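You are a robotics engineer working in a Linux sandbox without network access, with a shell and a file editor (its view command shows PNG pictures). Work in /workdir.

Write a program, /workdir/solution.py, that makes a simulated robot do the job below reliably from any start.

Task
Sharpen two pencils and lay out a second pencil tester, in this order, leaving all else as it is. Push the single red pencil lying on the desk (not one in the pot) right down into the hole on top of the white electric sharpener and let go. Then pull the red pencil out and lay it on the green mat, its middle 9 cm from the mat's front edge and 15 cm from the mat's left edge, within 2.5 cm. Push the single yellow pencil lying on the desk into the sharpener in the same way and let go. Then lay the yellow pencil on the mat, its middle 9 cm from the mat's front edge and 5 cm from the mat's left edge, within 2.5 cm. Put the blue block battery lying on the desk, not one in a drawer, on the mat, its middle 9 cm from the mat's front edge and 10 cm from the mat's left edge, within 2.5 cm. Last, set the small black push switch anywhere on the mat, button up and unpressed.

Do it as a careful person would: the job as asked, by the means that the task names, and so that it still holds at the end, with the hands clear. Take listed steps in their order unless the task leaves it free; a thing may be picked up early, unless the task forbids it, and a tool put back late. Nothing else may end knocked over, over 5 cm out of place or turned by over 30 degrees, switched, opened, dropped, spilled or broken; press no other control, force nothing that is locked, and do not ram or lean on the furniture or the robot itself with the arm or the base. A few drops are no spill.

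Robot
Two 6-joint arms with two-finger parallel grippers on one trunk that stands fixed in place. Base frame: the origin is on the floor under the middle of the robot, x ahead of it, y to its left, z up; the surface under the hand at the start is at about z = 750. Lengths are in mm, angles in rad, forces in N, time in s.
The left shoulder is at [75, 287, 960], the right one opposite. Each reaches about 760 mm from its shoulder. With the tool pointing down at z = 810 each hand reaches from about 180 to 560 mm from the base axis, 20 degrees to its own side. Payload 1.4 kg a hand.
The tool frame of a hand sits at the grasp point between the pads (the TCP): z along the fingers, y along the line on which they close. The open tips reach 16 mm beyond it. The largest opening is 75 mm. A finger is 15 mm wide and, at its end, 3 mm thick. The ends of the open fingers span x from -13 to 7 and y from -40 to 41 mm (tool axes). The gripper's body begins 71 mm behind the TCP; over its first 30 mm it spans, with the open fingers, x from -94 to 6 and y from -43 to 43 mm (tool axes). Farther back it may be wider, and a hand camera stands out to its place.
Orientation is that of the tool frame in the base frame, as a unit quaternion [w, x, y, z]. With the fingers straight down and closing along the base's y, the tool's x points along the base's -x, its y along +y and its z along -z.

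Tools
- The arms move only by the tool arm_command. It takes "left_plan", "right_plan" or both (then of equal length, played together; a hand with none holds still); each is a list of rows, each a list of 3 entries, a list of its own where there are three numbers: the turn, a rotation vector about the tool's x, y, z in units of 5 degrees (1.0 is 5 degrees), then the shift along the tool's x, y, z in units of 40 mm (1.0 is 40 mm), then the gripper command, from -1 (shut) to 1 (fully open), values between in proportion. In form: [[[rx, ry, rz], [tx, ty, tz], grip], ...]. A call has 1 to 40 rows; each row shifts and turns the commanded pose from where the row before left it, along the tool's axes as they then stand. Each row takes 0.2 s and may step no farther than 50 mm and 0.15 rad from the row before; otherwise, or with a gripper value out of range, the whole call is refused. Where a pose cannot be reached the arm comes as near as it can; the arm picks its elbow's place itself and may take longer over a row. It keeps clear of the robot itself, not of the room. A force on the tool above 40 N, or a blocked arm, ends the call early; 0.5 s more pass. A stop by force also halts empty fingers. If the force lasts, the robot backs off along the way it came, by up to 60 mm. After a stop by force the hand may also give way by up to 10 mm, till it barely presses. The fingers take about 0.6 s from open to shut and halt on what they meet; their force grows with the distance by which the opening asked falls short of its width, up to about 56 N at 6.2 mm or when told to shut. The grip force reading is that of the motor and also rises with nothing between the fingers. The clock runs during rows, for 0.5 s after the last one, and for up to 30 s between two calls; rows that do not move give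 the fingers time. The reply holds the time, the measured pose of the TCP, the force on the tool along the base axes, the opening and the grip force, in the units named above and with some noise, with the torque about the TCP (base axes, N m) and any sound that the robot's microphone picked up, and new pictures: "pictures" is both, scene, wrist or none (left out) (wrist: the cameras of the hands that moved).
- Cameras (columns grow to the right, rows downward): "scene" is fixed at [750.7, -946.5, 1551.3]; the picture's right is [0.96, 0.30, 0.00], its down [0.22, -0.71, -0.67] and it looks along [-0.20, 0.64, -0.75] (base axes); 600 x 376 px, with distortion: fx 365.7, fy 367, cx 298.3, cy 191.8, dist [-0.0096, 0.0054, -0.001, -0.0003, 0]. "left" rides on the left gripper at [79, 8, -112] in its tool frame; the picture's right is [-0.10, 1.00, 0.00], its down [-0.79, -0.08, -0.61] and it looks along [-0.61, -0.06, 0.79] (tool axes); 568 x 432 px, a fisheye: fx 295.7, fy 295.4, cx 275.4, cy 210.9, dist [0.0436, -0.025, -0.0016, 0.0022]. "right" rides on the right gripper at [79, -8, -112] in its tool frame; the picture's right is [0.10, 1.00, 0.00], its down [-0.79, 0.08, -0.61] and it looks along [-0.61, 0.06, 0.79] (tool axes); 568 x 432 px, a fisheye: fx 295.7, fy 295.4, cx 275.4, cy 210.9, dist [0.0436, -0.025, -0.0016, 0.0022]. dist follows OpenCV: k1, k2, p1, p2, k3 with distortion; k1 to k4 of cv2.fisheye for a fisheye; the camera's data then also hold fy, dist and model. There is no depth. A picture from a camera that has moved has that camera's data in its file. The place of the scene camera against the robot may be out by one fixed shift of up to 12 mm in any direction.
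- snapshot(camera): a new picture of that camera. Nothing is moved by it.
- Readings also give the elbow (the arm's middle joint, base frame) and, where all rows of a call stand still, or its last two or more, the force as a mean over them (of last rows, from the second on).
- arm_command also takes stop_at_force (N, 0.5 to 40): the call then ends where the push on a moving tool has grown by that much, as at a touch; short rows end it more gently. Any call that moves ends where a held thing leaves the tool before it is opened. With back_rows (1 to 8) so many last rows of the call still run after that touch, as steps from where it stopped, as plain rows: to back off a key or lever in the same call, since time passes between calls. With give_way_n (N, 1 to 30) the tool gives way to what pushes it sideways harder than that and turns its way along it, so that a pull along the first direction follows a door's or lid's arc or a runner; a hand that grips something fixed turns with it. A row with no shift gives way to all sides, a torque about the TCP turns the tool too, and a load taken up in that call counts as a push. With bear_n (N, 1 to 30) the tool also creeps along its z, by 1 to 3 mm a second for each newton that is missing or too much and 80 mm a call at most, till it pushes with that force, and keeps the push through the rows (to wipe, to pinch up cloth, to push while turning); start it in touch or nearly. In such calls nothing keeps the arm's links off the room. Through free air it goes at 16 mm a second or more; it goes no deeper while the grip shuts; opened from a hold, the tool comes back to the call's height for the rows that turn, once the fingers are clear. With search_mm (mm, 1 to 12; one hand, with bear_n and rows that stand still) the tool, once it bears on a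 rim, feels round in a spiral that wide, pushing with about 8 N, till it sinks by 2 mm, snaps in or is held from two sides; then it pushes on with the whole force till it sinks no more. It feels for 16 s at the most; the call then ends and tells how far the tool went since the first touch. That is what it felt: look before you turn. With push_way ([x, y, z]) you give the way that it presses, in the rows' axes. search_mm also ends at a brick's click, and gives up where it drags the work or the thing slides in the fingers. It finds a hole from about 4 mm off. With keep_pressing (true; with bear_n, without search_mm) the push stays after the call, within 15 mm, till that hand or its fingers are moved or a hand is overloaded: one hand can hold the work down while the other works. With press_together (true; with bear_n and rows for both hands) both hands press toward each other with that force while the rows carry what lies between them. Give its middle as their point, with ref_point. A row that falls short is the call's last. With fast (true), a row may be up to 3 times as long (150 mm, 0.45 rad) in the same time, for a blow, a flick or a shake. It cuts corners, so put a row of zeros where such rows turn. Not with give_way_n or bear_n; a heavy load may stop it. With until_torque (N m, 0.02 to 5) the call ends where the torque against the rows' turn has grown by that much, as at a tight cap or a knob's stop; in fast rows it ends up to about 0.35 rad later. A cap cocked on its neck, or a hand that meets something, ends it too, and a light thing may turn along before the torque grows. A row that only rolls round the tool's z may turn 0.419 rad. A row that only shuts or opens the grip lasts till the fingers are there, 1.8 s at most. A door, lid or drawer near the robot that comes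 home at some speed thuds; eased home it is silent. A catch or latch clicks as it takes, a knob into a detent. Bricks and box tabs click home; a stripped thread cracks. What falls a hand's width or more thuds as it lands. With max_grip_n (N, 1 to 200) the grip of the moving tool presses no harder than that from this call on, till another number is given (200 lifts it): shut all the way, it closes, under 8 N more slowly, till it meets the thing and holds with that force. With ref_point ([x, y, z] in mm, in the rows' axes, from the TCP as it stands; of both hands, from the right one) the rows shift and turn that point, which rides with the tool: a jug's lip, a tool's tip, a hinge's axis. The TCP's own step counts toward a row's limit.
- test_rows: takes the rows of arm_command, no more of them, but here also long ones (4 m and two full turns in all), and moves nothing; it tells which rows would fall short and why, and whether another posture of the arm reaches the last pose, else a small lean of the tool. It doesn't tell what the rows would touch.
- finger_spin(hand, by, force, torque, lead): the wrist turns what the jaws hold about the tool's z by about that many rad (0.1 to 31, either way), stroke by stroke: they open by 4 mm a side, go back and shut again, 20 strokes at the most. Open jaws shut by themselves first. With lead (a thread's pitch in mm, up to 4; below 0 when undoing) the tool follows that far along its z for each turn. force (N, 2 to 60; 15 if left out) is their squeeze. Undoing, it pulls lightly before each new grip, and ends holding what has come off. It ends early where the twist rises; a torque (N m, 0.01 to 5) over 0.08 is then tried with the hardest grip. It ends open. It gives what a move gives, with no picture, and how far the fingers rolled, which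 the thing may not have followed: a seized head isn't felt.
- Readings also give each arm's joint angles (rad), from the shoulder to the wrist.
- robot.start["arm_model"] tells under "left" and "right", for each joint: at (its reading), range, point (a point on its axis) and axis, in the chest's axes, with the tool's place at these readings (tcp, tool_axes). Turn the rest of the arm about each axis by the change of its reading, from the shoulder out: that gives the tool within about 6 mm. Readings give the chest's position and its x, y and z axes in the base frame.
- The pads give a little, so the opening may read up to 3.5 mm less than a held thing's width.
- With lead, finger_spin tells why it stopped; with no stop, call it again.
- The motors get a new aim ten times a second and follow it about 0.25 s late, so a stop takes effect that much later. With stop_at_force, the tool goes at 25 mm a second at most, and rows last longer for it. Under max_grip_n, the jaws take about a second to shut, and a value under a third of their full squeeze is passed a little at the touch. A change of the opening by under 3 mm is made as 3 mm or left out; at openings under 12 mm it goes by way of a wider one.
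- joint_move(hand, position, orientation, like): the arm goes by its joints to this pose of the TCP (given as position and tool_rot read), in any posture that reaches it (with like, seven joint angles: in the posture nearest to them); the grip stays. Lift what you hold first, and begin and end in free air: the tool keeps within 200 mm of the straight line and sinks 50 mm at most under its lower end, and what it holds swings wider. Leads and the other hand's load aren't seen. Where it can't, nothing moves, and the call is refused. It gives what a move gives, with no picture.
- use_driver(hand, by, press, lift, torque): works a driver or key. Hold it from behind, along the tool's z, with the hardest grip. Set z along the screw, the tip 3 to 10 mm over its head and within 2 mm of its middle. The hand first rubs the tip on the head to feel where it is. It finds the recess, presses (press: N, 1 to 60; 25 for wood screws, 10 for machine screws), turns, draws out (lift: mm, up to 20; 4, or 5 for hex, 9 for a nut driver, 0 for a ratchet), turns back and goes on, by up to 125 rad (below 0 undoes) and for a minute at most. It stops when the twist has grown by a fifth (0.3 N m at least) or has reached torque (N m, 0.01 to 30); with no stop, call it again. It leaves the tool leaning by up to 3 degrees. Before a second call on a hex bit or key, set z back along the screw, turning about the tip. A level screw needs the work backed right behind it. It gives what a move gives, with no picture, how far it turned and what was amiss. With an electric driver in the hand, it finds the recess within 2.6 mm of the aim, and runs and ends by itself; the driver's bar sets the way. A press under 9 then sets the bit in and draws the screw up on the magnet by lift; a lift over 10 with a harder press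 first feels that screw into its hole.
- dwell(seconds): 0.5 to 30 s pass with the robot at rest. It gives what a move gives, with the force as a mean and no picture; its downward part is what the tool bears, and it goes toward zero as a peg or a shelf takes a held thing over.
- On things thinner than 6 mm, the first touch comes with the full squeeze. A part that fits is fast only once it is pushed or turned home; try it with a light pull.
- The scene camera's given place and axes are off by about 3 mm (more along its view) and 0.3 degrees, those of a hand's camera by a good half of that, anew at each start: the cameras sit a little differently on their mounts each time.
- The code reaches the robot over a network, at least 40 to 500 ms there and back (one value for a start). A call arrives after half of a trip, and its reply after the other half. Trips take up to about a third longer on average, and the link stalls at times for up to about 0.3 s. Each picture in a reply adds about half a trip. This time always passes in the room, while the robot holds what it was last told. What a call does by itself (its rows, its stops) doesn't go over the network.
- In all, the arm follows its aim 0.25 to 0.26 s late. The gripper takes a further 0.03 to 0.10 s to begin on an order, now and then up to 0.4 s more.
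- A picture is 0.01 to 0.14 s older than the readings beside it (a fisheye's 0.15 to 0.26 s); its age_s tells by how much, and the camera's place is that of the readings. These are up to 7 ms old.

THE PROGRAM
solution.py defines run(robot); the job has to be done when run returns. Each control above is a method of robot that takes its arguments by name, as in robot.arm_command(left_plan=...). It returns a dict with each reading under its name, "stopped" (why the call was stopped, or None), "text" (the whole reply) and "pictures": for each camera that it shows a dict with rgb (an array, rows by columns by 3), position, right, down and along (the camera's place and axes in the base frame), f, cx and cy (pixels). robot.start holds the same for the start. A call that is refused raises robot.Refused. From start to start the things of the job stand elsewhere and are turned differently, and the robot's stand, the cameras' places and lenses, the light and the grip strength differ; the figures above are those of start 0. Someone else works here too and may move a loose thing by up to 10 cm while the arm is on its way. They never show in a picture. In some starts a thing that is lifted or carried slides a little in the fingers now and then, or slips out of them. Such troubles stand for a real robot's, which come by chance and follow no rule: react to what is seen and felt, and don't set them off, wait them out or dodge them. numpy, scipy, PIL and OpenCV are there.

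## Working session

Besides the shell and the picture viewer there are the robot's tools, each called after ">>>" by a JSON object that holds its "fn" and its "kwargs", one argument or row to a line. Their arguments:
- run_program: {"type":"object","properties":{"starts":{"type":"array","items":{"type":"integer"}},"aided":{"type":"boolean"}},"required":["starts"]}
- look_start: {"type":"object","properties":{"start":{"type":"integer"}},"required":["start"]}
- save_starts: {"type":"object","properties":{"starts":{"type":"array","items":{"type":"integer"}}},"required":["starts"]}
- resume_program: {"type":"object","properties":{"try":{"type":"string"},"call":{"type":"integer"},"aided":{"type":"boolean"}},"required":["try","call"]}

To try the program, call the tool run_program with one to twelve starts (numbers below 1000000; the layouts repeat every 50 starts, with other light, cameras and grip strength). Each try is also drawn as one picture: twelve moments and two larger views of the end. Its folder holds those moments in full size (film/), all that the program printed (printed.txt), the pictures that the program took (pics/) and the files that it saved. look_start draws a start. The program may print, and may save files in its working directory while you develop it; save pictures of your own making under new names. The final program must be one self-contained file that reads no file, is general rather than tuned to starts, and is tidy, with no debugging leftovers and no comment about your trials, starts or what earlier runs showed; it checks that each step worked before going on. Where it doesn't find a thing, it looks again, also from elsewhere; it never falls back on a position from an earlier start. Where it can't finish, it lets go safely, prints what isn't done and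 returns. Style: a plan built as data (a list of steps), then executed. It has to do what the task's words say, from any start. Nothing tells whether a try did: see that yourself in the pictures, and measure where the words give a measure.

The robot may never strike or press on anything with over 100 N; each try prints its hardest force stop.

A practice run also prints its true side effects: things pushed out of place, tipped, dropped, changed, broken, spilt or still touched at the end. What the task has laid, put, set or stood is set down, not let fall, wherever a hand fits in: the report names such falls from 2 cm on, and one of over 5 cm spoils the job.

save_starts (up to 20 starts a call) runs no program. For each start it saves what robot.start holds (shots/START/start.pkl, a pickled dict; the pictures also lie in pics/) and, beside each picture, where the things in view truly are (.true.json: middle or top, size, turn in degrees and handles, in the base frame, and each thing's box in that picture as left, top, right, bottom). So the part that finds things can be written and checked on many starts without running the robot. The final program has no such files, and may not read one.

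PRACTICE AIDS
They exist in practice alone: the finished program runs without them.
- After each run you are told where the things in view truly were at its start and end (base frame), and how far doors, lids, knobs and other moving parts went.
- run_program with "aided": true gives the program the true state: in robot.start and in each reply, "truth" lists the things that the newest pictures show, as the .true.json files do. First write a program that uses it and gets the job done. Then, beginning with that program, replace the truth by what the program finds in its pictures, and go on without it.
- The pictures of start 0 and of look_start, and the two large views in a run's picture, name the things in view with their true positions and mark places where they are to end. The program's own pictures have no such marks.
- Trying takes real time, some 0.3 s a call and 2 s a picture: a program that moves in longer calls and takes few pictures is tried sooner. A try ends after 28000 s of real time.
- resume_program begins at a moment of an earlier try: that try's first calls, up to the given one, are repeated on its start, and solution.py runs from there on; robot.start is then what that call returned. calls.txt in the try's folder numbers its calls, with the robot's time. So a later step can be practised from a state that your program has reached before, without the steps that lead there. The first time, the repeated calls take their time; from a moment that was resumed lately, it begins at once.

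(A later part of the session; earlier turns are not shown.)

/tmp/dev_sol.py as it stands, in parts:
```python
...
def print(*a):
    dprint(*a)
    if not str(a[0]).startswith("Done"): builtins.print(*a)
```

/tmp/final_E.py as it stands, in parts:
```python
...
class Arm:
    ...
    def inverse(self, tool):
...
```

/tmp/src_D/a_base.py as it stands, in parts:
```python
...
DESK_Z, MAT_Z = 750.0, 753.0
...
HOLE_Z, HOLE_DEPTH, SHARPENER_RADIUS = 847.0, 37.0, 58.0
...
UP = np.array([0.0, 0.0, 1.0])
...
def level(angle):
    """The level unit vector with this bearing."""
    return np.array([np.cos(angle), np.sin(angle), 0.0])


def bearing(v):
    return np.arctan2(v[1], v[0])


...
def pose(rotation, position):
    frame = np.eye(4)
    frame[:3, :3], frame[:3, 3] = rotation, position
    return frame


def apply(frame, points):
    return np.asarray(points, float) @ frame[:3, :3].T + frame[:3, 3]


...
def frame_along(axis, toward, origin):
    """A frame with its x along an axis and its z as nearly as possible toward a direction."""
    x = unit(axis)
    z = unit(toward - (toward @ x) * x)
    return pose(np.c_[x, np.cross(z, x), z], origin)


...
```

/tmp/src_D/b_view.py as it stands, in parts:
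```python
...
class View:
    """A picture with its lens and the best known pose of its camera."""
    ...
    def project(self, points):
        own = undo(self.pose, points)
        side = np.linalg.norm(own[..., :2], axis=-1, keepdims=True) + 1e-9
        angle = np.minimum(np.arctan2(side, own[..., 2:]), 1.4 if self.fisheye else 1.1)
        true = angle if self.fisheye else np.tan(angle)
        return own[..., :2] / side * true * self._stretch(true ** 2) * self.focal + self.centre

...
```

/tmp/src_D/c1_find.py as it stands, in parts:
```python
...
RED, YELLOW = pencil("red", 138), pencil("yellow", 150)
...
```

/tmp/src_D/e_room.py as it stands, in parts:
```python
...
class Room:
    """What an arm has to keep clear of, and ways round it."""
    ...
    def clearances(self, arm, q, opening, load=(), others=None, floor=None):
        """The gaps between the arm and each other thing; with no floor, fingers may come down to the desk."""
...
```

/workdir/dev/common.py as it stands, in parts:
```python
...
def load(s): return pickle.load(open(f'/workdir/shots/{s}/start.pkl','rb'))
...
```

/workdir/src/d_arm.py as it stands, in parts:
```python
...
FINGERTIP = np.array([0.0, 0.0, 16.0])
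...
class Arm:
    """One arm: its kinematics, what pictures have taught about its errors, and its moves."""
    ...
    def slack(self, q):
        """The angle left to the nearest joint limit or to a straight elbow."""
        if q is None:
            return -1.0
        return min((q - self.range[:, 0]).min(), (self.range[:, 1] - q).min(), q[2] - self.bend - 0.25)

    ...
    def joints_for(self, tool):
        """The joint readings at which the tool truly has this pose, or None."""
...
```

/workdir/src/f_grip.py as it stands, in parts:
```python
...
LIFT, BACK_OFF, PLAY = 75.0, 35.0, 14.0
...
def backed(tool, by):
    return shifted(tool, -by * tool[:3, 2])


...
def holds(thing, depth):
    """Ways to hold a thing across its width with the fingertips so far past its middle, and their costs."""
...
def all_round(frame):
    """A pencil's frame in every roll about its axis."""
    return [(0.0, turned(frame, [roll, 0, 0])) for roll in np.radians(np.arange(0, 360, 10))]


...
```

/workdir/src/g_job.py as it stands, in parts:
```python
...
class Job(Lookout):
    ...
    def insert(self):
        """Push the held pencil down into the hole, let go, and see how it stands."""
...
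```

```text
truly, parts that move: shavings drawer slides from 0 (shut) to 48 (open) mm: 0 at the start, 0 to 0 on the way, 0 at the end; push switch button slides from 0 (shut) to 2 (open) mm: -0 at the start, -0 to -0 on the way, -0 at the end; middle right parts cabinet drawer slides from 0 (shut) to 125 (open) mm: 0 at the start, 0 to 0 on the way, 0 at the end; sharpener power switch turns from -10 (shut) to 10 (open) degrees: 10 at the start, 10 to 10 on the way, 10 at the end; top right parts cabinet drawer slides from 0 (shut) to 125 (open) mm: 0 at the start, 0 to 0 on the way, 0 at the end; lamp button slides from 0 (shut) to 3 (open) mm: -0 at the start, -0 to -0 on the way, -0 at the end
Done: look over the desk
Done: push the red pencil into the sharpener
Done: lay the red pencil on the mat
Done: push the yellow pencil into the sharpener
Done: lay the yellow pencil on the mat
Done: put the battery on the mat
Done: set the push switch on the mat
Done: check the layout

start 11707: the program ran to its end; ended at 423 s after 202 calls; force stops 0; side effects: none; picture: runs/058_start11707/film.png
truly, at the start (base frame, mm): blunt pencil middle [360.0, -62.0, 753.0], turned 0.0 degrees; sharpener hole top [540.0, 120.0, 810.0], turned -90.0 degrees; craft mat middle [716.0, -350.0, 751.0], turned -90.0 degrees; blunt pencil middle [406.0, -15.0, 753.0], turned 180.0 degrees; block battery middle [424.0, -150.0, 759.0], turned -90.0 degrees; push switch middle [211.0, -222.0, 753.0], turned -168.0 degrees; push switch button middle [211.0, -222.0, 759.0], slid to -0.0 (shut 0.0, open 2.0); electric pencil sharpener middle [540.0, 120.0, 798.0], turned -90.0 degrees; shavings drawer middle [525.0, 120.0, 764.0], slid to 0.0 (shut 0.0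, open 48.0); beech block middle [453.0, 261.0, 754.0], turned -103.0 degrees; acrylic bar middle [487.0, 244.0, 752.0], turned -88.0 degrees; steel bar middle [521.0, 268.0, 752.0], turned -96.0 degrees; copper strip middle [555.0, 250.0, 751.0], turned -81.0 degrees; glass test dish middle [495.0, 370.0, 765.0], turned -90.0 degrees
truly, at the end (base frame, mm): blunt pencil middle [586.0, -196.0, 756.0], turned 160.0 degrees; sharpener hole top [540.0, 120.0, 810.0], turned -90.0 degrees; craft mat middle [716.0, -350.0, 751.0], turned -90.0 degrees; blunt pencil middle [577.0, -101.0, 756.0], turned 1.0 degrees; block battery middle [585.0, -146.0, 762.0], turned -91.0 degrees; push switch middle [528.0, -233.0, 756.0], turned 135.0 degrees; finished pencil tester middle [322.0, 500.0, 762.0], turned -90.0 degrees; beech block middle [453.0, 261.0, 754.0], turned -103.0 degrees; glass test dish middle [495.0, 370.0, 765.0], turned -90.0 degrees; water beaker middle [490.0, 475.0, 796.0], turned -90.0 degrees; acrylic bar middle [487.0, 244.0, 752.0], turned -88.0 degrees; steel bar middle [521.0, 268.0, 752.0], turned -96.0 degrees; roll of clear tape middle [470.0, 565.0, 759.0], turned -90.0 degrees; copper strip middle [555.0, 250.0, 751.0], turned -81.0 degrees; electric pencil sharpener middle [540.0, 120.0, 798.0], turned -90.0 degrees; tape strip middle [549.0, -497.0, 754.0], its own corners [[529.0, -487.0, 754.0], [529.0, -506.0, 754.0], [568.0, -507.0, 758.0], [568.0, -488.0, 758.0]], 100% lying open
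truly, parts that move: push switch button slides from 0 (shut) to 2 (open) mm: -0 at the start, -0 to -0 on the way, -0 at the end; shavings drawer slides from 0 (shut) to 48 (open) mm: 0 at the start, 0 to 0 on the way, 0 at the end; sharpener power switch turns from -10 (shut) to 10 (open) degrees: 10 at the start, 10 to 10 on the way, 10 at the end; top right parts cabinet drawer slides from 0 (shut) to 125 (open) mm: 0 at the start, 0 to 0 on the way, 0 at the end; tester button slides from 0 (shut) to 2 (open) mm: -0 at the start, -0 to -0 on the way, -0 at the end; middle right parts cabinet drawer slides from 0 (shut) to 125 (open) mm: 0 at the start, 0 to 0 on the way, 0 at the end
Done: look over the desk
Done: push the red pencil into the sharpener
Done: lay the red pencil on the mat
Done: push the yellow pencil into the sharpener
Done: lay the yellow pencil on the mat
Done: put the battery on the mat
Done: set the push switch on the mat
Done: check the layout

start 11820: the program ran to its end; ended at 370 s after 185 calls; force stops 0; side effects: none; picture: runs/058_start11820/film.png
truly, at the start (base frame, mm): blunt pencil middle [348.0, 6.0, 753.0], turned 0.0 degrees; sharpener hole top [490.0, 220.0, 810.0], turned -90.0 degrees; craft mat middle [666.0, -250.0, 751.0], turned -90.0 degrees; blunt pencil middle [312.0, 114.0, 753.0], turned 180.0 degrees; block battery middle [374.0, -50.0, 759.0], turned -90.0 degrees; push switch middle [212.0, 16.0, 753.0], turned -108.0 degrees; push switch button middle [212.0, 16.0, 759.0], slid to -0.0 (shut 0.0, open 2.0); electric pencil sharpener middle [490.0, 220.0, 798.0], turned -90.0 degrees; shavings drawer middle [475.0, 220.0, 764.0], slid to 0.0 (shut 0.0, open 48.0); beech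 block middle [403.0, 361.0, 754.0], turned -103.0 degrees; acrylic bar middle [437.0, 344.0, 752.0], turned -88.0 degrees; steel bar middle [471.0, 368.0, 752.0], turned -96.0 degrees; copper strip middle [505.0, 350.0, 751.0], turned -81.0 degrees; glued pencil middle [627.0, -168.0, 762.0], turned 9.0 degrees; glued pencil middle [631.0, -202.0, 762.0], turned 9.0 degrees; wire middle [636.0, -180.0, 772.0]
truly, at the end (base frame, mm): blunt pencil middle [532.0, -102.0, 756.0], turned 0.0 degrees; sharpener hole top [488.0, 219.0, 810.0], turned -90.0 degrees; craft mat middle [666.0, -250.0, 751.0], turned -90.0 degrees; blunt pencil middle [533.0, 2.0, 756.0], turned 0.0 degrees; block battery middle [537.0, -48.0, 762.0], turned -90.0 degrees; push switch middle [480.0, -150.0, 756.0], turned 180.0 degrees; beech block middle [403.0, 361.0, 754.0], turned -103.0 degrees; acrylic bar middle [437.0, 344.0, 752.0], turned -88.0 degrees; steel bar middle [471.0, 368.0, 752.0], turned -96.0 degrees; glass test dish middle [445.0, 470.0, 765.0], turned -90.0 degrees; electric pencil sharpener middle [488.0, 219.0, 798.0], turned -90.0 degrees; shavings drawer middle [473.0, 219.0, 764.0], slid to 0.0 (shut 0.0, open 48.0); finished pencil tester middle [272.0, 600.0, 762.0], turned -90.0 degrees; copper strip middle [505.0, 350.0, 751.0], turned -81.0 degrees; release card middle [501.0, -430.0, 753.0], turned -87.0 degrees; water beaker middle [440.0, 575.0, 796.0], turned -90.0 degrees
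truly, parts that move: push switch button slides from 0 (shut) to 2 (open) mm: -0 at the start, -0 to -0 on the way, -0 at the end; shavings drawer slides from 0 (shut) to 48 (open) mm: 0 at the start, 0 to 0 on the way, 0 at the end; tester button slides from 0 (shut) to 2 (open) mm: -0 at the start, -0 to -0 on the way, -0 at the end; top right parts cabinet drawer slides from 0 (shut) to 125 (open) mm: 0 at the start, 0 to 0 on the way, 0 at the end; middle right parts cabinet drawer slides from 0 (shut) to 125 (open) mm: 0 at the start, 0 to 0 on the way, 0 at the end
Done: look over the desk
Done: push the red pencil into the sharpener
Done: lay the red pencil on the mat
Done: push the yellow pencil into the sharpener
Done: lay the yellow pencil on the mat
Done: put the battery on the mat
Done: set the push switch on the mat
Done: check the layout

start 11938: the program ran to its end; ended at 389 s after 183 calls; force stops 0; side effects: none; picture: runs/058_start11938/film.png
truly, at the start (base frame, mm): blunt pencil middle [323.0, -84.0, 753.0], turned 0.0 degrees; sharpener hole top [490.0, 120.0, 810.0], turned -90.0 degrees; craft mat middle [666.0, -350.0, 751.0], turned -90.0 degrees; blunt pencil middle [357.0, 25.0, 753.0], turned 180.0 degrees; block battery middle [374.0, -150.0, 759.0], turned -90.0 degrees; push switch middle [205.0, -79.0, 753.0], turned -137.0 degrees; push switch button middle [205.0, -79.0, 759.0], slid to -0.0 (shut 0.0, open 2.0); electric pencil sharpener middle [490.0, 120.0, 798.0], turned -90.0 degrees; shavings drawer middle [475.0, 120.0, 764.0], slid to 0.0 (shut 0.0, open 48.0); beech block middle [403.0, 261.0, 754.0], turned -103.0 degrees; acrylic bar middle [437.0, 244.0, 752.0], turned -88.0 degrees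; steel bar middle [471.0, 268.0, 752.0], turned -96.0 degrees; glued pencil middle [627.0, -268.0, 762.0], turned 9.0 degrees; copper strip middle [505.0, 250.0, 751.0], turned -81.0 degrees; wire middle [636.0, -280.0, 772.0]; glued pencil middle [631.0, -302.0, 762.0], turned 9.0 degrees
truly, at the end (base frame, mm): blunt pencil middle [532.0, -202.0, 756.0], turned 157.0 degrees; sharpener hole top [490.0, 120.0, 810.0], turned -90.0 degrees; craft mat middle [666.0, -350.0, 751.0], turned -90.0 degrees; blunt pencil middle [534.0, -104.0, 756.0], turned -1.0 degrees; block battery middle [534.0, -149.0, 762.0], turned -90.0 degrees; push switch middle [480.0, -231.0, 756.0], turned 90.0 degrees; finished pencil tester middle [272.0, 500.0, 762.0], turned -90.0 degrees; beech block middle [403.0, 261.0, 754.0], turned -103.0 degrees; glass test dish middle [445.0, 370.0, 765.0], turned -90.0 degrees; water beaker middle [440.0, 475.0, 796.0], turned -90.0 degrees; acrylic bar middle [437.0, 244.0, 752.0], turned -88.0 degrees; steel bar middle [471.0, 268.0, 752.0], turned -96.0 degrees; copper strip middle [505.0, 250.0, 751.0], turned -81.0 degrees; roll of clear tape middle [420.0, 565.0, 759.0], turned -90.0 degrees; tape strip middle [499.0, -497.0, 754.0], its own corners [[479.0, -487.0, 754.0], [479.0, -506.0, 754.0], [518.0, -507.0, 758.0], [518.0, -488.0, 758.0]], 100% lying open; electric pencil sharpener middle [490.0, 120.0, 798.0], turned -90.0 degrees
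truly, parts that move: push switch button slides from 0 (shut) to 2 (open) mm: -0 at the start, -0 to -0 on the way, -0 at the end; shavings drawer slides from 0 (shut) to 48 (open) mm: 0 at the start, 0 to 0 on the way, 0 at the end; tester button slides from 0 (shut) to 2 (open) mm: -0 at the start, -0 to -0 on the way, -0 at the end; top right parts cabinet drawer slides from 0 (shut) to 125 (open) mm: 0 at the start, 0 to 0 on the way, 0 at the end; sharpener power switch turns from -10 (shut) to 10 (open) degrees: 10 at the start, 10 to 10 on the way, 10 at the end; middle right parts cabinet drawer slides from 0 (shut) to 125 (open) mm: 0 at the start, 0 to 0 on the way, 0 at the end
Done: look over the desk
Done: push the red pencil into the sharpener
Done: lay the red pencil on the mat
Done: push the yellow pencil into the sharpener
Done: lay the yellow pencil on the mat
Done: put the battery on the mat
Done: set the push switch on the mat
Done: check the layout

start 12044: the program ran to its end; ended at 336 s after 190 calls; force stops 0; side effects: none; picture: runs/058_start12044/film.png
truly, at the start (base frame, mm): blunt pencil middle [315.0, -65.0, 753.0], turned 0.0 degrees; sharpener hole top [490.0, 170.0, 810.0], turned -90.0 degrees; craft mat middle [666.0, -300.0, 751.0], turned -90.0 degrees; blunt pencil middle [314.0, 1.0, 753.0], turned 180.0 degrees; block battery middle [374.0, -100.0, 759.0], turned -90.0 degrees; push switch middle [357.0, -164.0, 753.0], turned -48.0 degrees; electric pencil sharpener middle [490.0, 170.0, 798.0], turned -90.0 degrees; shavings drawer middle [475.0, 170.0, 764.0], slid to 0.0 (shut 0.0, open 48.0); glued pencil middle [627.0, -218.0, 762.0], turned 9.0 degrees; beech block middle [403.0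, 311.0, 754.0], turned -103.0 degrees; glued pencil middle [631.0, -252.0, 762.0], turned 9.0 degrees; acrylic bar middle [437.0, 294.0, 752.0], turned -88.0 degrees; wire middle [636.0, -230.0, 772.0]; taped battery middle [644.0, -232.0, 762.0], turned -81.0 degrees; release card middle [501.0, -480.0, 753.0], turned -87.0 degrees; steel bar middle [471.0, 318.0, 752.0], turned -96.0 degrees
truly, at the end (base frame, mm): blunt pencil middle [533.0, -153.0, 756.0], turned -2.0 degrees; sharpener hole top [490.0, 170.0, 810.0], turned -90.0 degrees; craft mat middle [666.0, -300.0, 751.0], turned -90.0 degrees; blunt pencil middle [531.0, -48.0, 756.0], turned 0.0 degrees; block battery middle [534.0, -98.0, 762.0], turned -90.0 degrees; push switch middle [481.0, -200.0, 756.0], turned 0.0 degrees; beech block middle [403.0, 311.0, 754.0], turned -103.0 degrees; acrylic bar middle [437.0, 294.0, 752.0], turned -88.0 degrees; finished pencil tester middle [272.0, 550.0, 762.0], turned -90.0 degrees; glass test dish middle [445.0, 420.0, 765.0], turned -90.0 degrees; steel bar middle [471.0, 318.0, 752.0], turned -96.0 degrees; water beaker middle [440.0, 525.0, 796.0], turned -90.0 degrees; electric pencil sharpener middle [490.0, 170.0, 798.0], turned -90.0 degrees; copper strip middle [505.0, 300.0, 751.0], turned -81.0 degrees; tape strip middle [499.0, -447.0, 754.0], its own corners [[480.0, -437.0, 754.0], [479.0, -456.0, 754.0], [518.0, -457.0, 758.0], [518.0, -438.0, 758.0]], 100% lying open; shavings drawer middle [475.0, 170.0, 764.0], slid to 0.0 (shut 0.0, open 48.0)
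truly, parts that move: shavings drawer slides from 0 (shut) to 48 (open) mm: 0 at the start, 0 to 0 on the way, 0 at the end; tester button slides from 0 (shut) to 2 (open) mm: -0 at the start, -0 to -0 on the way, -0 at the end; push switch button slides from 0 (shut) to 2 (open) mm: -0 at the start, -0 to -0 on the way, -0 at the end; top right parts cabinet drawer slides from 0 (shut) to 125 (open) mm: 0 at the start, 0 to 0 on the way, 0 at the end; middle right parts cabinet drawer slides from 0 (shut) to 125 (open) mm: 0 at the start, 0 to 0 on the way, 0 at the end; sharpener power switch turns from -10 (shut) to 10 (open) degrees: 10 at the start, 10 to 10 on the way, 10 at the end
Done: look over the desk
Done: push the red pencil into the sharpener
Done: lay the red pencil on the mat
Done: push the yellow pencil into the sharpener
Done: lay the yellow pencil on the mat
Done: put the battery on the mat
Done: set the push switch on the mat
Done: check the layout

start 12129: the program ran to its end; ended at 340 s after 180 calls; force stops 0; side effects: none; picture: runs/058_start12129/film.png
truly, at the start (base frame, mm): blunt pencil middle [364.0, 9.0, 753.0], turned 0.0 degrees; sharpener hole top [540.0, 220.0, 810.0], turned -90.0 degrees; craft mat middle [716.0, -250.0, 751.0], turned -90.0 degrees; blunt pencil middle [387.0, 116.0, 753.0], turned 180.0 degrees; block battery middle [424.0, -50.0, 759.0], turned -90.0 degrees; push switch middle [403.0, -129.0, 753.0], turned 14.0 degrees; electric pencil sharpener middle [540.0, 220.0, 798.0], turned -90.0 degrees; shavings drawer middle [525.0, 220.0, 764.0], slid to 0.0 (shut 0.0, open 48.0); beech block middle [453.0, 361.0, 754.0], turned -103.0 degrees; acrylic bar middle [487.0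, 344.0, 752.0], turned -88.0 degrees; release card middle [551.0, -430.0, 753.0], turned -87.0 degrees
truly, at the end (base frame, mm): blunt pencil middle [579.0, -109.0, 756.0], turned 0.0 degrees; sharpener hole top [540.0, 220.0, 810.0], turned -90.0 degrees; craft mat middle [716.0, -250.0, 751.0], turned -90.0 degrees; blunt pencil middle [579.0, -6.0, 756.0], turned -1.0 degrees; block battery middle [582.0, -48.0, 762.0], turned -89.0 degrees; push switch middle [526.0, -150.0, 756.0], turned -1.0 degrees; beech block middle [453.0, 361.0, 754.0], turned -103.0 degrees; acrylic bar middle [487.0, 344.0, 752.0], turned -88.0 degrees; finished pencil tester middle [322.0, 600.0, 762.0], turned -90.0 degrees; glass test dish middle [495.0, 470.0, 765.0], turned -90.0 degrees; steel bar middle [521.0, 368.0, 752.0], turned -96.0 degrees; electric pencil sharpener middle [540.0, 220.0, 798.0], turned -90.0 degrees; shavings drawer middle [525.0, 220.0, 764.0], slid to 0.0 (shut 0.0, open 48.0); tape strip middle [549.0, -397.0, 754.0], its own corners [[530.0, -387.0, 754.0], [529.0, -406.0, 754.0], [568.0, -407.0, 758.0], [568.0, -388.0, 758.0]], 100% lying open; copper strip middle [555.0, 350.0, 751.0], turned -81.0 degrees; water beaker middle [490.0, 575.0, 796.0], turned -90.0 degrees
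truly, parts that move: shavings drawer slides from 0 (shut) to 48 (open) mm: 0 at the start, 0 to 0 on the way, 0 at the end; push switch button slides from 0 (shut) to 2 (open) mm: -0 at the start, -0 to -0 on the way, -0 at the end; top right parts cabinet drawer slides from 0 (shut) to 125 (open) mm: 0 at the start, 0 to 0 on the way, 0 at the end; middle right parts cabinet drawer slides from 0 (shut) to 125 (open) mm: 0 at the start, 0 to 0 on the way, 0 at the end; sharpener power switch turns from -10 (shut) to 10 (open) degrees: 10 at the start, 10 to 10 on the way, 10 at the end
Done: look over the desk
Done: push the red pencil into the sharpener
Done: lay the red pencil on the mat
Done: push the yellow pencil into the sharpener
Done: lay the yellow pencil on the mat
Done: put the battery on the mat
Done: set the push switch on the mat
Done: check the layout
```

```bash
cd /workdir; python3 - <<'EOF'
import glob,os
d='runs/058_start11140'
L=[l.split() for l in open(d+'/calls.txt')]
s=[l for l in L if 'snapshot' in l]
p=[os.path.basename(f)[:-4] for f in sorted(glob.glob(d+'/pics/*.png'))][3:]
print(' '.join(f'{a[:5]}@{float(b[1]):.0f}#{b[0]}' for a,b in zip(p,s) if 80<float(b[1])<230))
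print(' '.join(f'{l[0]}:{l[1]}:{l[3][:4]}' for l in L if 100<float(l[1])<200))
EOF
ls runs/058_start11140/film
```

```text
048_l@82#36 051_r@89#38 053_r@94#40 057_r@98#43 064_r@105#49 076_l@121#59 077_r@122#60 085_r@144#65 090_r@151#69 098_r@168#76 109_r@185#85 119_r@197#94 123_r@204#97 125_r@207#99 134_r@221#107 137_l@225#109 139_l@230#111
44:100.4:arm_ 45:101.5:arm_ 46:102.6:arm_ 47:103.7:arm_ 48:104.8:arm_ 49:105.0:snap 50:107.7:arm_ 51:109.2:arm_ 52:110.7:arm_ 53:112.2:arm_ 54:113.5:arm_ 55:114.4:arm_ 56:115.7:arm_ 57:117.4:arm_ 58:121.1:dwel 59:121.3:snap 60:122.0:snap 61:127.7:arm_ 62:133.3:arm_ 63:142.9:arm_ 64:143.8:arm_ 65:144.0:snap 66:146.2:arm_ 67:149.8:arm_ 68:151.1:arm_ 69:151.3:snap 70:153.8:arm_ 71:154.9:arm_ 72:155.9:join 73:157.6:arm_ 74:161.5:arm_ 75:168.2:arm_ 76:168.3:snap 77:170.1:arm_ 78:171.2:arm_ 79:173.1:arm_ 80:174.4:arm_ 81:175.7:arm_ 82:178.0:arm_ 83:179.5:arm_ 84:184.6:arm_ 85:184.8:snap 86:187.1:arm_ 87:188.8:arm_ 88:190.0:arm_ 89:190.9:arm_ 90:192.2:arm_ 91:193.5:arm_ 92:195.2:arm_ 93:196.7:arm_ 94:196.9:snap
00_0s.png
01_24s.png
02_49s.png
03_75s.png
04_97s.png
05_122s.png
06_151s.png
07_190s.png
08_225s.png
09_281s.png
10_334s.png
11_403s.png
```

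```bash
cd /workdir; python3 - <<'EOF'
import cv2,glob,numpy as np
d='runs/058_start11140'
fs=[glob.glob(f'{d}/pics/{n:03d}_*.png')[0] for n in (76,77,85,90,98)]+[d+'/film/06_151s.png']
ims=[]
for f in fs:
    im=cv2.resize(cv2.imread(f),(568,432),interpolation=cv2.INTER_AREA)
    cv2.putText(im,f.split('/')[-1][:-4],(5,20),0,0.6,(0,255,255),2); ims.append(im)
cv2.imwrite('dev/m.png',np.vstack([np.hstack(ims[i:i+3]) for i in range(0,6,3)]))
EOF
cat > solution.py <<'EOF'
def run(robot):
    print(robot.start["text"][:1500])
EOF
```

```text
(no output)
```

View /workdir/dev/m.png

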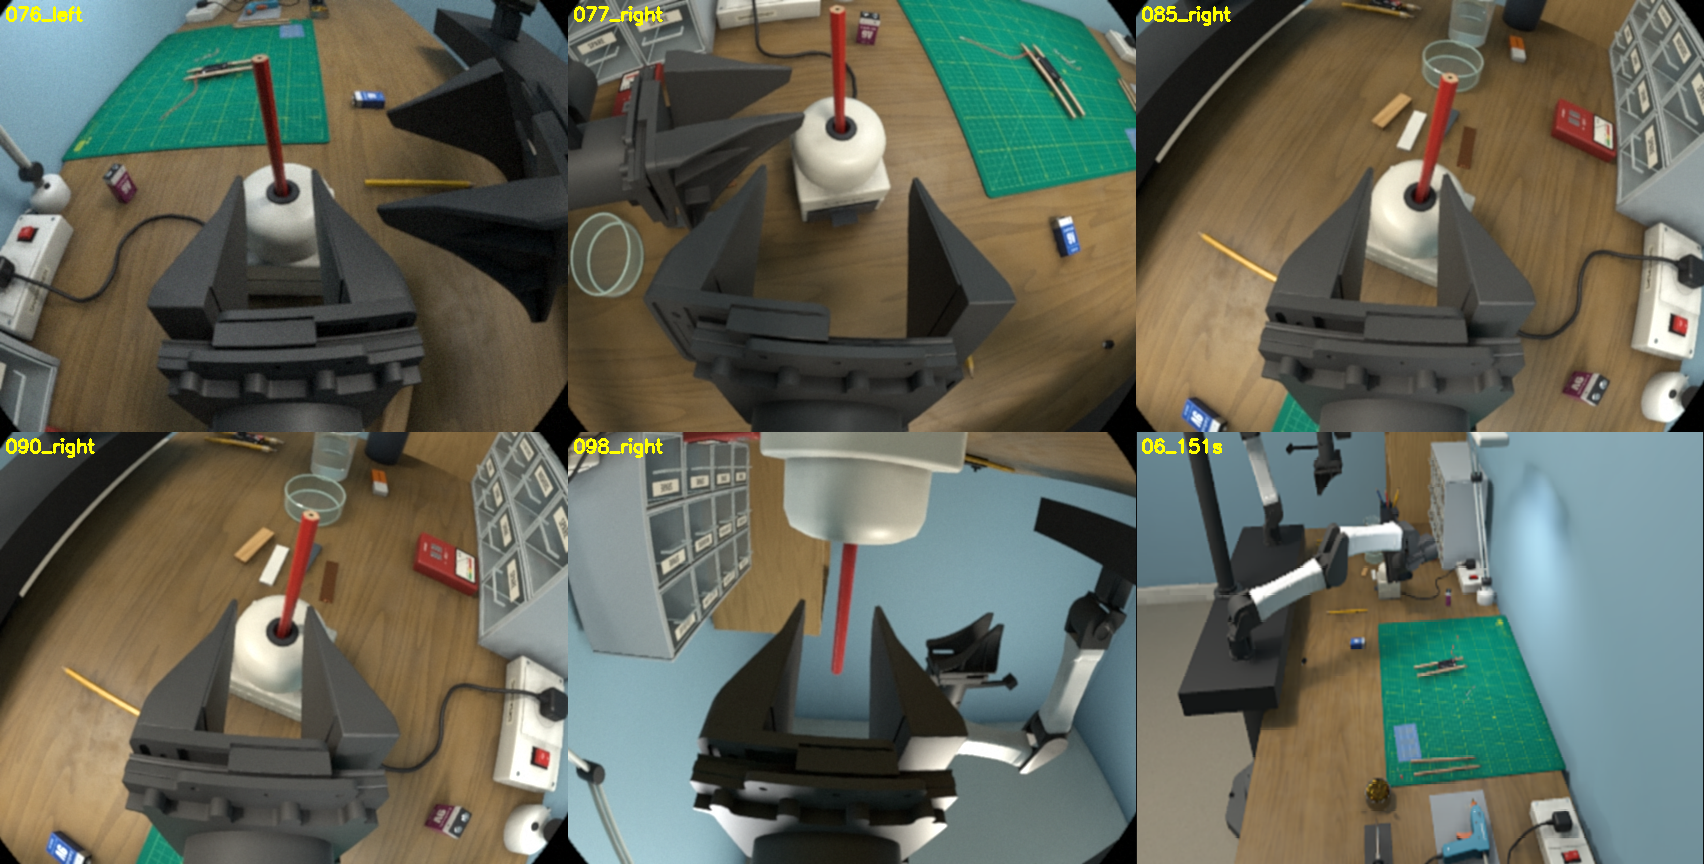

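>>> {"fn": "resume_program", "kwargs": {
  "try": "058_start11140",
  "call": 71
}}

```text
start 11140: the program ran to its end; ended at 155 s after 0 calls; force stops 1, the hardest at 40 N; side effects: sharpener is still touched; picture: runs/059_start11140/film.png
truly, at the start (base frame, mm): blunt pencil middle [349.0, -54.0, 753.0], turned 0.0 degrees; sharpener hole top [490.0, 120.0, 810.0], turned -90.0 degrees; craft mat middle [666.0, -350.0, 751.0], turned -90.0 degrees; blunt pencil middle [332.0, 24.0, 753.0], turned 180.0 degrees; block battery middle [374.0, -150.0, 759.0], turned -90.0 degrees; push switch middle [206.0, -204.0, 753.0], turned -114.0 degrees; electric pencil sharpener middle [490.0, 120.0, 798.0], turned -90.0 degrees; shavings drawer middle [475.0, 120.0, 764.0], slid to 0.0 (shut 0.0, open 48.0); beech block middle [403.0, 261.0, 754.0], turned -103.0 degrees; acrylic bar middle [437.0, 244.0, 752.0], turned -88.0 degrees; steel bar middle [471.0, 268.0, 752.0], turned -96.0 degrees; copper strip middle [505.0, 250.0, 751.0], turned -81.0 degrees; glued pencil middle [627.0, -268.0, 762.0], turned 9.0 degrees; glued pencil middle [631.0, -302.0, 762.0], turned 9.0 degrees; release card middle [501.0, -530.0, 753.0], turned -87.0 degrees; taped battery middle [644.0, -282.0, 762.0], turned -81.0 degrees
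truly, at the end (base frame, mm): blunt pencil middle [491.0, 124.0, 879.0], turned -104.0 degrees; sharpener hole top [490.0, 120.0, 810.0], turned -90.0 degrees; craft mat middle [666.0, -350.0, 751.0], turned -90.0 degrees; blunt pencil middle [332.0, 24.0, 753.0], turned 180.0 degrees; block battery middle [374.0, -150.0, 759.0], turned -90.0 degrees; push switch middle [206.0, -204.0, 753.0], turned -114.0 degrees; electric pencil sharpener middle [490.0, 120.0, 798.0], turned -90.0 degrees; shavings drawer middle [475.0, 120.0, 764.0], slid to 0.0 (shut 0.0, open 48.0); acrylic bar middle [437.0, 244.0, 752.0], turned -88.0 degrees; copper strip middle [505.0, 250.0, 751.0], turned -81.0 degrees; sharpener cord middle [658.0, 127.0, 763.0]; steel bar middle [471.0, 268.0, 752.0], turned -96.0 degrees; beech block middle [403.0, 261.0, 754.0], turned -103.0 degrees; block battery middle [700.0, 35.0, 774.0], turned -105.0 degrees; tester button middle [267.0, 500.0, 777.0], slid to -0.0 (shut 0.0, open 2.0); finished pencil tester middle [272.0, 500.0, 762.0], turned -90.0 degrees
truly, parts that move: shavings drawer slides from 0 (shut) to 48 (open) mm: 0 at the start, 0 to 0 on the way, 0 at the end; tester button slides from 0 (shut) to 2 (open) mm: -0 at the start, -0 to -0 on the way, -0 at the end
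time: 154.9
left_position: [248.4, 340.6, 1010.3]
left_tool_rot: [0.001, -0.002, 1.0, 0.0]
left_wrist_force: [-0.5, -0.3, 0.7]
left_torque: [0.04, 0.0, 0.0]
left_gripper_width: 34.5
left_finger_force: 0.1
left_joint angles: [-0.175, -0.133, 0.0, 1.827, 1.445, 1.571, -0.169]
left_elbow: [45.0, 296.8, 1222.0]
right_position: [486.5, 95.4, 875.7]
right_tool_rot: [-0.43, 0.508, 0.693, 0.278]
right_wrist_force: [13.3, 4.3, -2.3]
right_torque: [-0.05, 0.05, -0.01]
right_gripper_width: 35.1
right_finger_force: 0.0
right_joint angles: [0.457, 1.326, 0.0, 0.623, 1.018, 0.504, 1.827]
right_elbow: [308.1, -177.8, 1024.0]
right joints allow a turn about the tool's z of: [0.175, -0.175]
chest position: [-0.1, 0.1, 959.9]
chest axes: [[1.0, 0.0, 0.0], [0.0, 1.0, 0.0], [0.0, 0.0, 1.0]]
stops so far: 1, the hardest at 40 N
stopped in row 2 (right hand): the force on the tool passed its limit at 40 N (the readings are from after the stop); the commanded pose is now the measured one
```

```bash
cd /workdir; cp /tmp/final_E.py solution.py; ls -d runs/059*; ls runs/059*/film
```

```text
runs/059_start11140
00_0s.png
01_12s.png
02_24s.png
03_42s.png
04_55s.png
05_70s.png
06_82s.png
07_97s.png
08_109s.png
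09_122s.png
10_143s.png
11_155s.png
```

```bash
cd /workdir; cat > /tmp/t2.py <<'EOF'
import sys,pickle,glob,types,json,numpy as np
sys.path.insert(0,'/workdir')
from solution import *
from PIL import Image
s=pickle.load(open(glob.glob('/workdir/shots/*/start.pkl')[0],'rb'))
r=types.SimpleNamespace(start=s)
arms=[Arm(r,k,dict(s)) for k in('left','right')]; arm=arms[1]
v=View(s['pictures']['right'])
hole=np.array([490,120,HOLE_Z]); room=Room(pose(np.eye(3),[441,-50,MAT_Z]),arms); room.hole=hole
place=frame_along(-UP,level(0),hole+(RED.length/2-HOLE_DEPTH)*UP)
for cost,h in holds(RED,9):
    far=RED.length/2-apply(h,FINGERTIP)[0]
    best=None
    for _,p in all_round(place):
        t=p@h
        if t[2,0]>0.5 and -0.6<t[2,2]<-0.2 and far<90 and abs(np.degrees(bearing(t[:3,2]))-111)<6:
            v.pose=backed(t,BACK_OFF)@arm.mount; q=arm.joints_for(t)
            gap=None if q is None else room.clearances(arm,q,RED.width+PLAY).min().round(1)
            gap2=None if q is None else room.clearances(arm,q,RED.width+2*PLAY).min().round(1)
            print(round(far),round(np.degrees(np.arcsin(-t[2,2]))),'hole px',v.project(hole).round(),'top px',v.project(hole+(RED.length-HOLE_DEPTH)*UP).round(),'gap',gap,gap2,'tcp z',t[2,3].round(),'slack',round(arm.slack(q),2))
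EOF
python3 /tmp/t2.py
```

```text
79 16 hole px [269. 203.] top px [286.  68.] gap 16.1 16.6 tcp z 893.0 slack 0.06
78 24 hole px [269. 197.] top px [286.  78.] gap 22.1 22.5 tcp z 895.0 slack -0.02
77 32 hole px [269. 190.] top px [285.  92.] gap None None tcp z 896.0 slack -1.0
67 16 hole px [270. 192.] top px [289.  44.] gap 5.1 5.7 tcp z 881.0 slack 0.06
66 24 hole px [270. 187.] top px [289.  55.] gap 10.9 11.4 tcp z 883.0 slack -0.0
65 32 hole px [271. 183.] top px [289.  72.] gap None None tcp z 884.0 slack -1.0
44 16 hole px [273. 168.] top px [296.  -7.] gap -13.7 -12.7 tcp z 858.0 slack 0.06
43 24 hole px [273. 167.] top px [297.   5.] gap -9.1 -8.2 tcp z 860.0 slack 0.01
42 32 hole px [273. 167.] top px [297.  23.] gap None None tcp z 861.0 slack -1.0
23 16 hole px [277. 141.] top px [303. -56.] gap -29.2 -29.0 tcp z 837.0 slack 0.06
22 24 hole px [276. 145.] top px [305. -49.] gap -26.3 -26.2 tcp z 839.0 slack -0.01
21 32 hole px [276. 148.] top px [307. -33.] gap None None tcp z 840.0 slack -1.0
```

```bash
cd /workdir; cat runs/058_start11140/pics/090_right.json | tr -d ' \n' | cut -c1-420; echo; cat runs/058_start11140/pics/085_right.json | tr -d ' \n' | cut -c1-420; echo; cat > solution.py <<'EOF'
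def run(robot):
    print({k: v for k, v in robot.start.items() if k in ("right_position", "right_tool_rot", "right_wrist_force", "right_joint angles")})
EOF
```

```text
{"position":[493.3,33.2,1043.0],"right":[0.9134,0.3654,0.1792],"down":[0.4071,-0.8193,-0.4038],"along":[-0.0008,0.4418,-0.8971],"f":295.7,"cx":275.4,"cy":210.9,"fy":295.4,"dist":[0.0436,-0.025,-0.0016,0.0022],"model":"fisheye","age_s":0.173}

{"position":[494.6,33.4,1040.1],"right":[0.9131,0.3697,0.1724],"down":[0.4079,-0.8201,-0.4014],"along":[-0.007,0.4368,-0.8995],"f":295.7,"cx":275.4,"cy":210.9,"fy":295.4,"dist":[0.0436,-0.025,-0.0016,0.0022],"model":"fisheye","age_s":0.165}
```

>>> {"fn": "resume_program", "kwargs": {
  "try": "058_start11140",
  "call": 70
}}

```text
start 11140: the program ran to its end; ended at 154 s after 0 calls; force stops 0; side effects: none; picture: runs/060_start11140/film.png
truly, at the start (base frame, mm): blunt pencil middle [349.0, -54.0, 753.0], turned 0.0 degrees; sharpener hole top [490.0, 120.0, 810.0], turned -90.0 degrees; craft mat middle [666.0, -350.0, 751.0], turned -90.0 degrees; blunt pencil middle [332.0, 24.0, 753.0], turned 180.0 degrees; block battery middle [374.0, -150.0, 759.0], turned -90.0 degrees; push switch middle [206.0, -204.0, 753.0], turned -114.0 degrees; electric pencil sharpener middle [490.0, 120.0, 798.0], turned -90.0 degrees; shavings drawer middle [475.0, 120.0, 764.0], slid to 0.0 (shut 0.0, open 48.0); beech block middle [403.0, 261.0, 754.0], turned -103.0 degrees; acrylic bar middle [437.0, 244.0, 752.0], turned -88.0 degrees; steel bar middle [471.0, 268.0, 752.0], turned -96.0 degrees; copper strip middle [505.0, 250.0, 751.0], turned -81.0 degrees; glued pencil middle [627.0, -268.0, 762.0], turned 9.0 degrees;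 glued pencil middle [631.0, -302.0, 762.0], turned 9.0 degrees; release card middle [501.0, -530.0, 753.0], turned -87.0 degrees; taped battery middle [644.0, -282.0, 762.0], turned -81.0 degrees
truly, at the end (base frame, mm): blunt pencil middle [491.0, 124.0, 879.0], turned -104.0 degrees; sharpener hole top [490.0, 120.0, 810.0], turned -90.0 degrees; craft mat middle [666.0, -350.0, 751.0], turned -90.0 degrees; blunt pencil middle [332.0, 24.0, 753.0], turned 180.0 degrees; block battery middle [374.0, -150.0, 759.0], turned -90.0 degrees; push switch middle [206.0, -204.0, 753.0], turned -114.0 degrees; electric pencil sharpener middle [490.0, 120.0, 798.0], turned -90.0 degrees; shavings drawer middle [475.0, 120.0, 764.0], slid to 0.0 (shut 0.0, open 48.0); acrylic bar middle [437.0, 244.0, 752.0], turned -88.0 degrees; copper strip middle [505.0, 250.0, 751.0], turned -81.0 degrees; sharpener cord middle [658.0, 127.0, 763.0]; steel bar middle [471.0, 268.0, 752.0], turned -96.0 degrees; beech block middle [403.0, 261.0, 754.0], turned -103.0 degrees; block battery middle [700.0, 35.0, 774.0], turned -105.0 degrees; tester button middle [267.0, 500.0, 777.0], slid to -0.0 (shut 0.0, open 2.0); finished pencil tester middle [272.0, 500.0, 762.0], turned -90.0 degrees
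truly, parts that move: shavings drawer slides from 0 (shut) to 48 (open) mm: 0 at the start, 0 to 0 on the way, 0 at the end; tester button slides from 0 (shut) to 2 (open) mm: -0 at the start, -0 to -0 on the way, -0 at the end
{'right_position': [497.5, 101.0, 913.7], 'right_tool_rot': [-0.404, 0.48, 0.708, 0.325], 'right_wrist_force': [-24.0, -8.1, 0.4], 'right_joint angles': [0.459, 1.281, 0.0, 0.583, 0.981, 0.504, 1.826]}
```

```bash
cd /workdir; cp /tmp/final_E.py solution.py; python3 - <<'EOF'
import sys,pickle,glob,types,json,numpy as np
sys.path.insert(0,'/workdir')
from solution import *
s=pickle.load(open(glob.glob('/workdir/shots/*/start.pkl')[0],'rb'))
arm=Arm(types.SimpleNamespace(start=s),'right',dict(s)); print('bend',arm.bend)
for n in('085','090','098'):
    j=json.load(open(f'runs/058_start11140/pics/{n}_right.json'))
    u,_,vt=np.linalg.svd(np.array([j['right'],j['down'],j['along']]).T)
    t=pose(u@vt,j['position'])@np.linalg.inv(arm.mount); print(n,t[:3,3].round(1),t[:3,2].round(2),arm.inverse(t).round(3))
EOF
```

```text
bend 0.24032747694242773
085 [490.8  98.3 919.1] [-0.26  0.85 -0.47] [0.459 1.206 0.708 0.925 0.51  1.817]
090 [490.3  98.8 922.4] [-0.25  0.85 -0.46] [0.46  1.186 0.738 0.898 0.509 1.827]
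098 [476.2  87.4 909.9] [ 0.02  1.   -0.03] [ 0.5    0.815  1.78  -0.962  0.524 -0.156]
```

```bash
cd /workdir && cmp solution.py /tmp/final_E.py && echo same && wc -l solution.py src/*.py && grep -n "slack" src/*.py
```

```text
same
  1656 solution.py
   108 src/a_base.py
   176 src/b_view.py
    31 src/c0_mat.py
   139 src/c1_find.py
   230 src/d_arm.py
   132 src/e_room.py
   165 src/f_grip.py
   693 src/g_job.py
  3330 total
src/d_arm.py:81:    def slack(self, q):
src/d_arm.py:201:        if any(self.slack(q) < 0 for q in path):
src/e_room.py:109:            if arm.slack(via) > SAFE_SLACK and gaps(via).min() > 15 and free(start, via) and free(via, goal):
src/e_room.py:124:            if arm.slack(q) > 2 * SAFE_SLACK:
src/e_room.py:126:                found.append((cost + 0.5 * max(0, 0.5 - arm.slack(q)), side, eye, q))
src/f_grip.py:96:        if arm.slack(arm.rough_joints(place @ hold)) > SAFE_SLACK:
src/f_grip.py:97:            slack = min(arm.slack(arm.rough_joints(tool)) for tool in postures(place, hold)[:3])
src/f_grip.py:98:            if slack > SAFE_SLACK:
src/f_grip.py:100:                found.append((cost + 4 * max(0, 0.5 - slack) + 2 * across, place))
src/f_grip.py:112:        if min(map(arm.slack, joints)) > SAFE_SLACK / 2:
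src/f_grip.py:148:        if min(map(arm.slack, joints)) > SAFE_SLACK:
src/g_job.py:21:        if arm.slack(q) <= 0:
src/g_job.py:249:        print("      slack", round(arm.slack(arm.joints_for(tool)), 2), round(arm.slack(arm.joints_for(waiting)), 2), "upright" if tool[2, 2] > -0.6 else "")  # DEV
src/g_job.py:345:            if all(arm.slack(arm.joints_for(way)) > 0.03 for way in (swept, drawn, backed(drawn, LIFT - 15))):
src/g_job.py:423:        if min(arm.slack(arm.joints_for(way)) for way in postures(seen, hold)) < 0.02:
src/g_job.py:563:            if arm.slack(q) > 0:
src/g_job.py:564:                strain = 10 * max(0, SAFE_SLACK - arm.slack(q))
```

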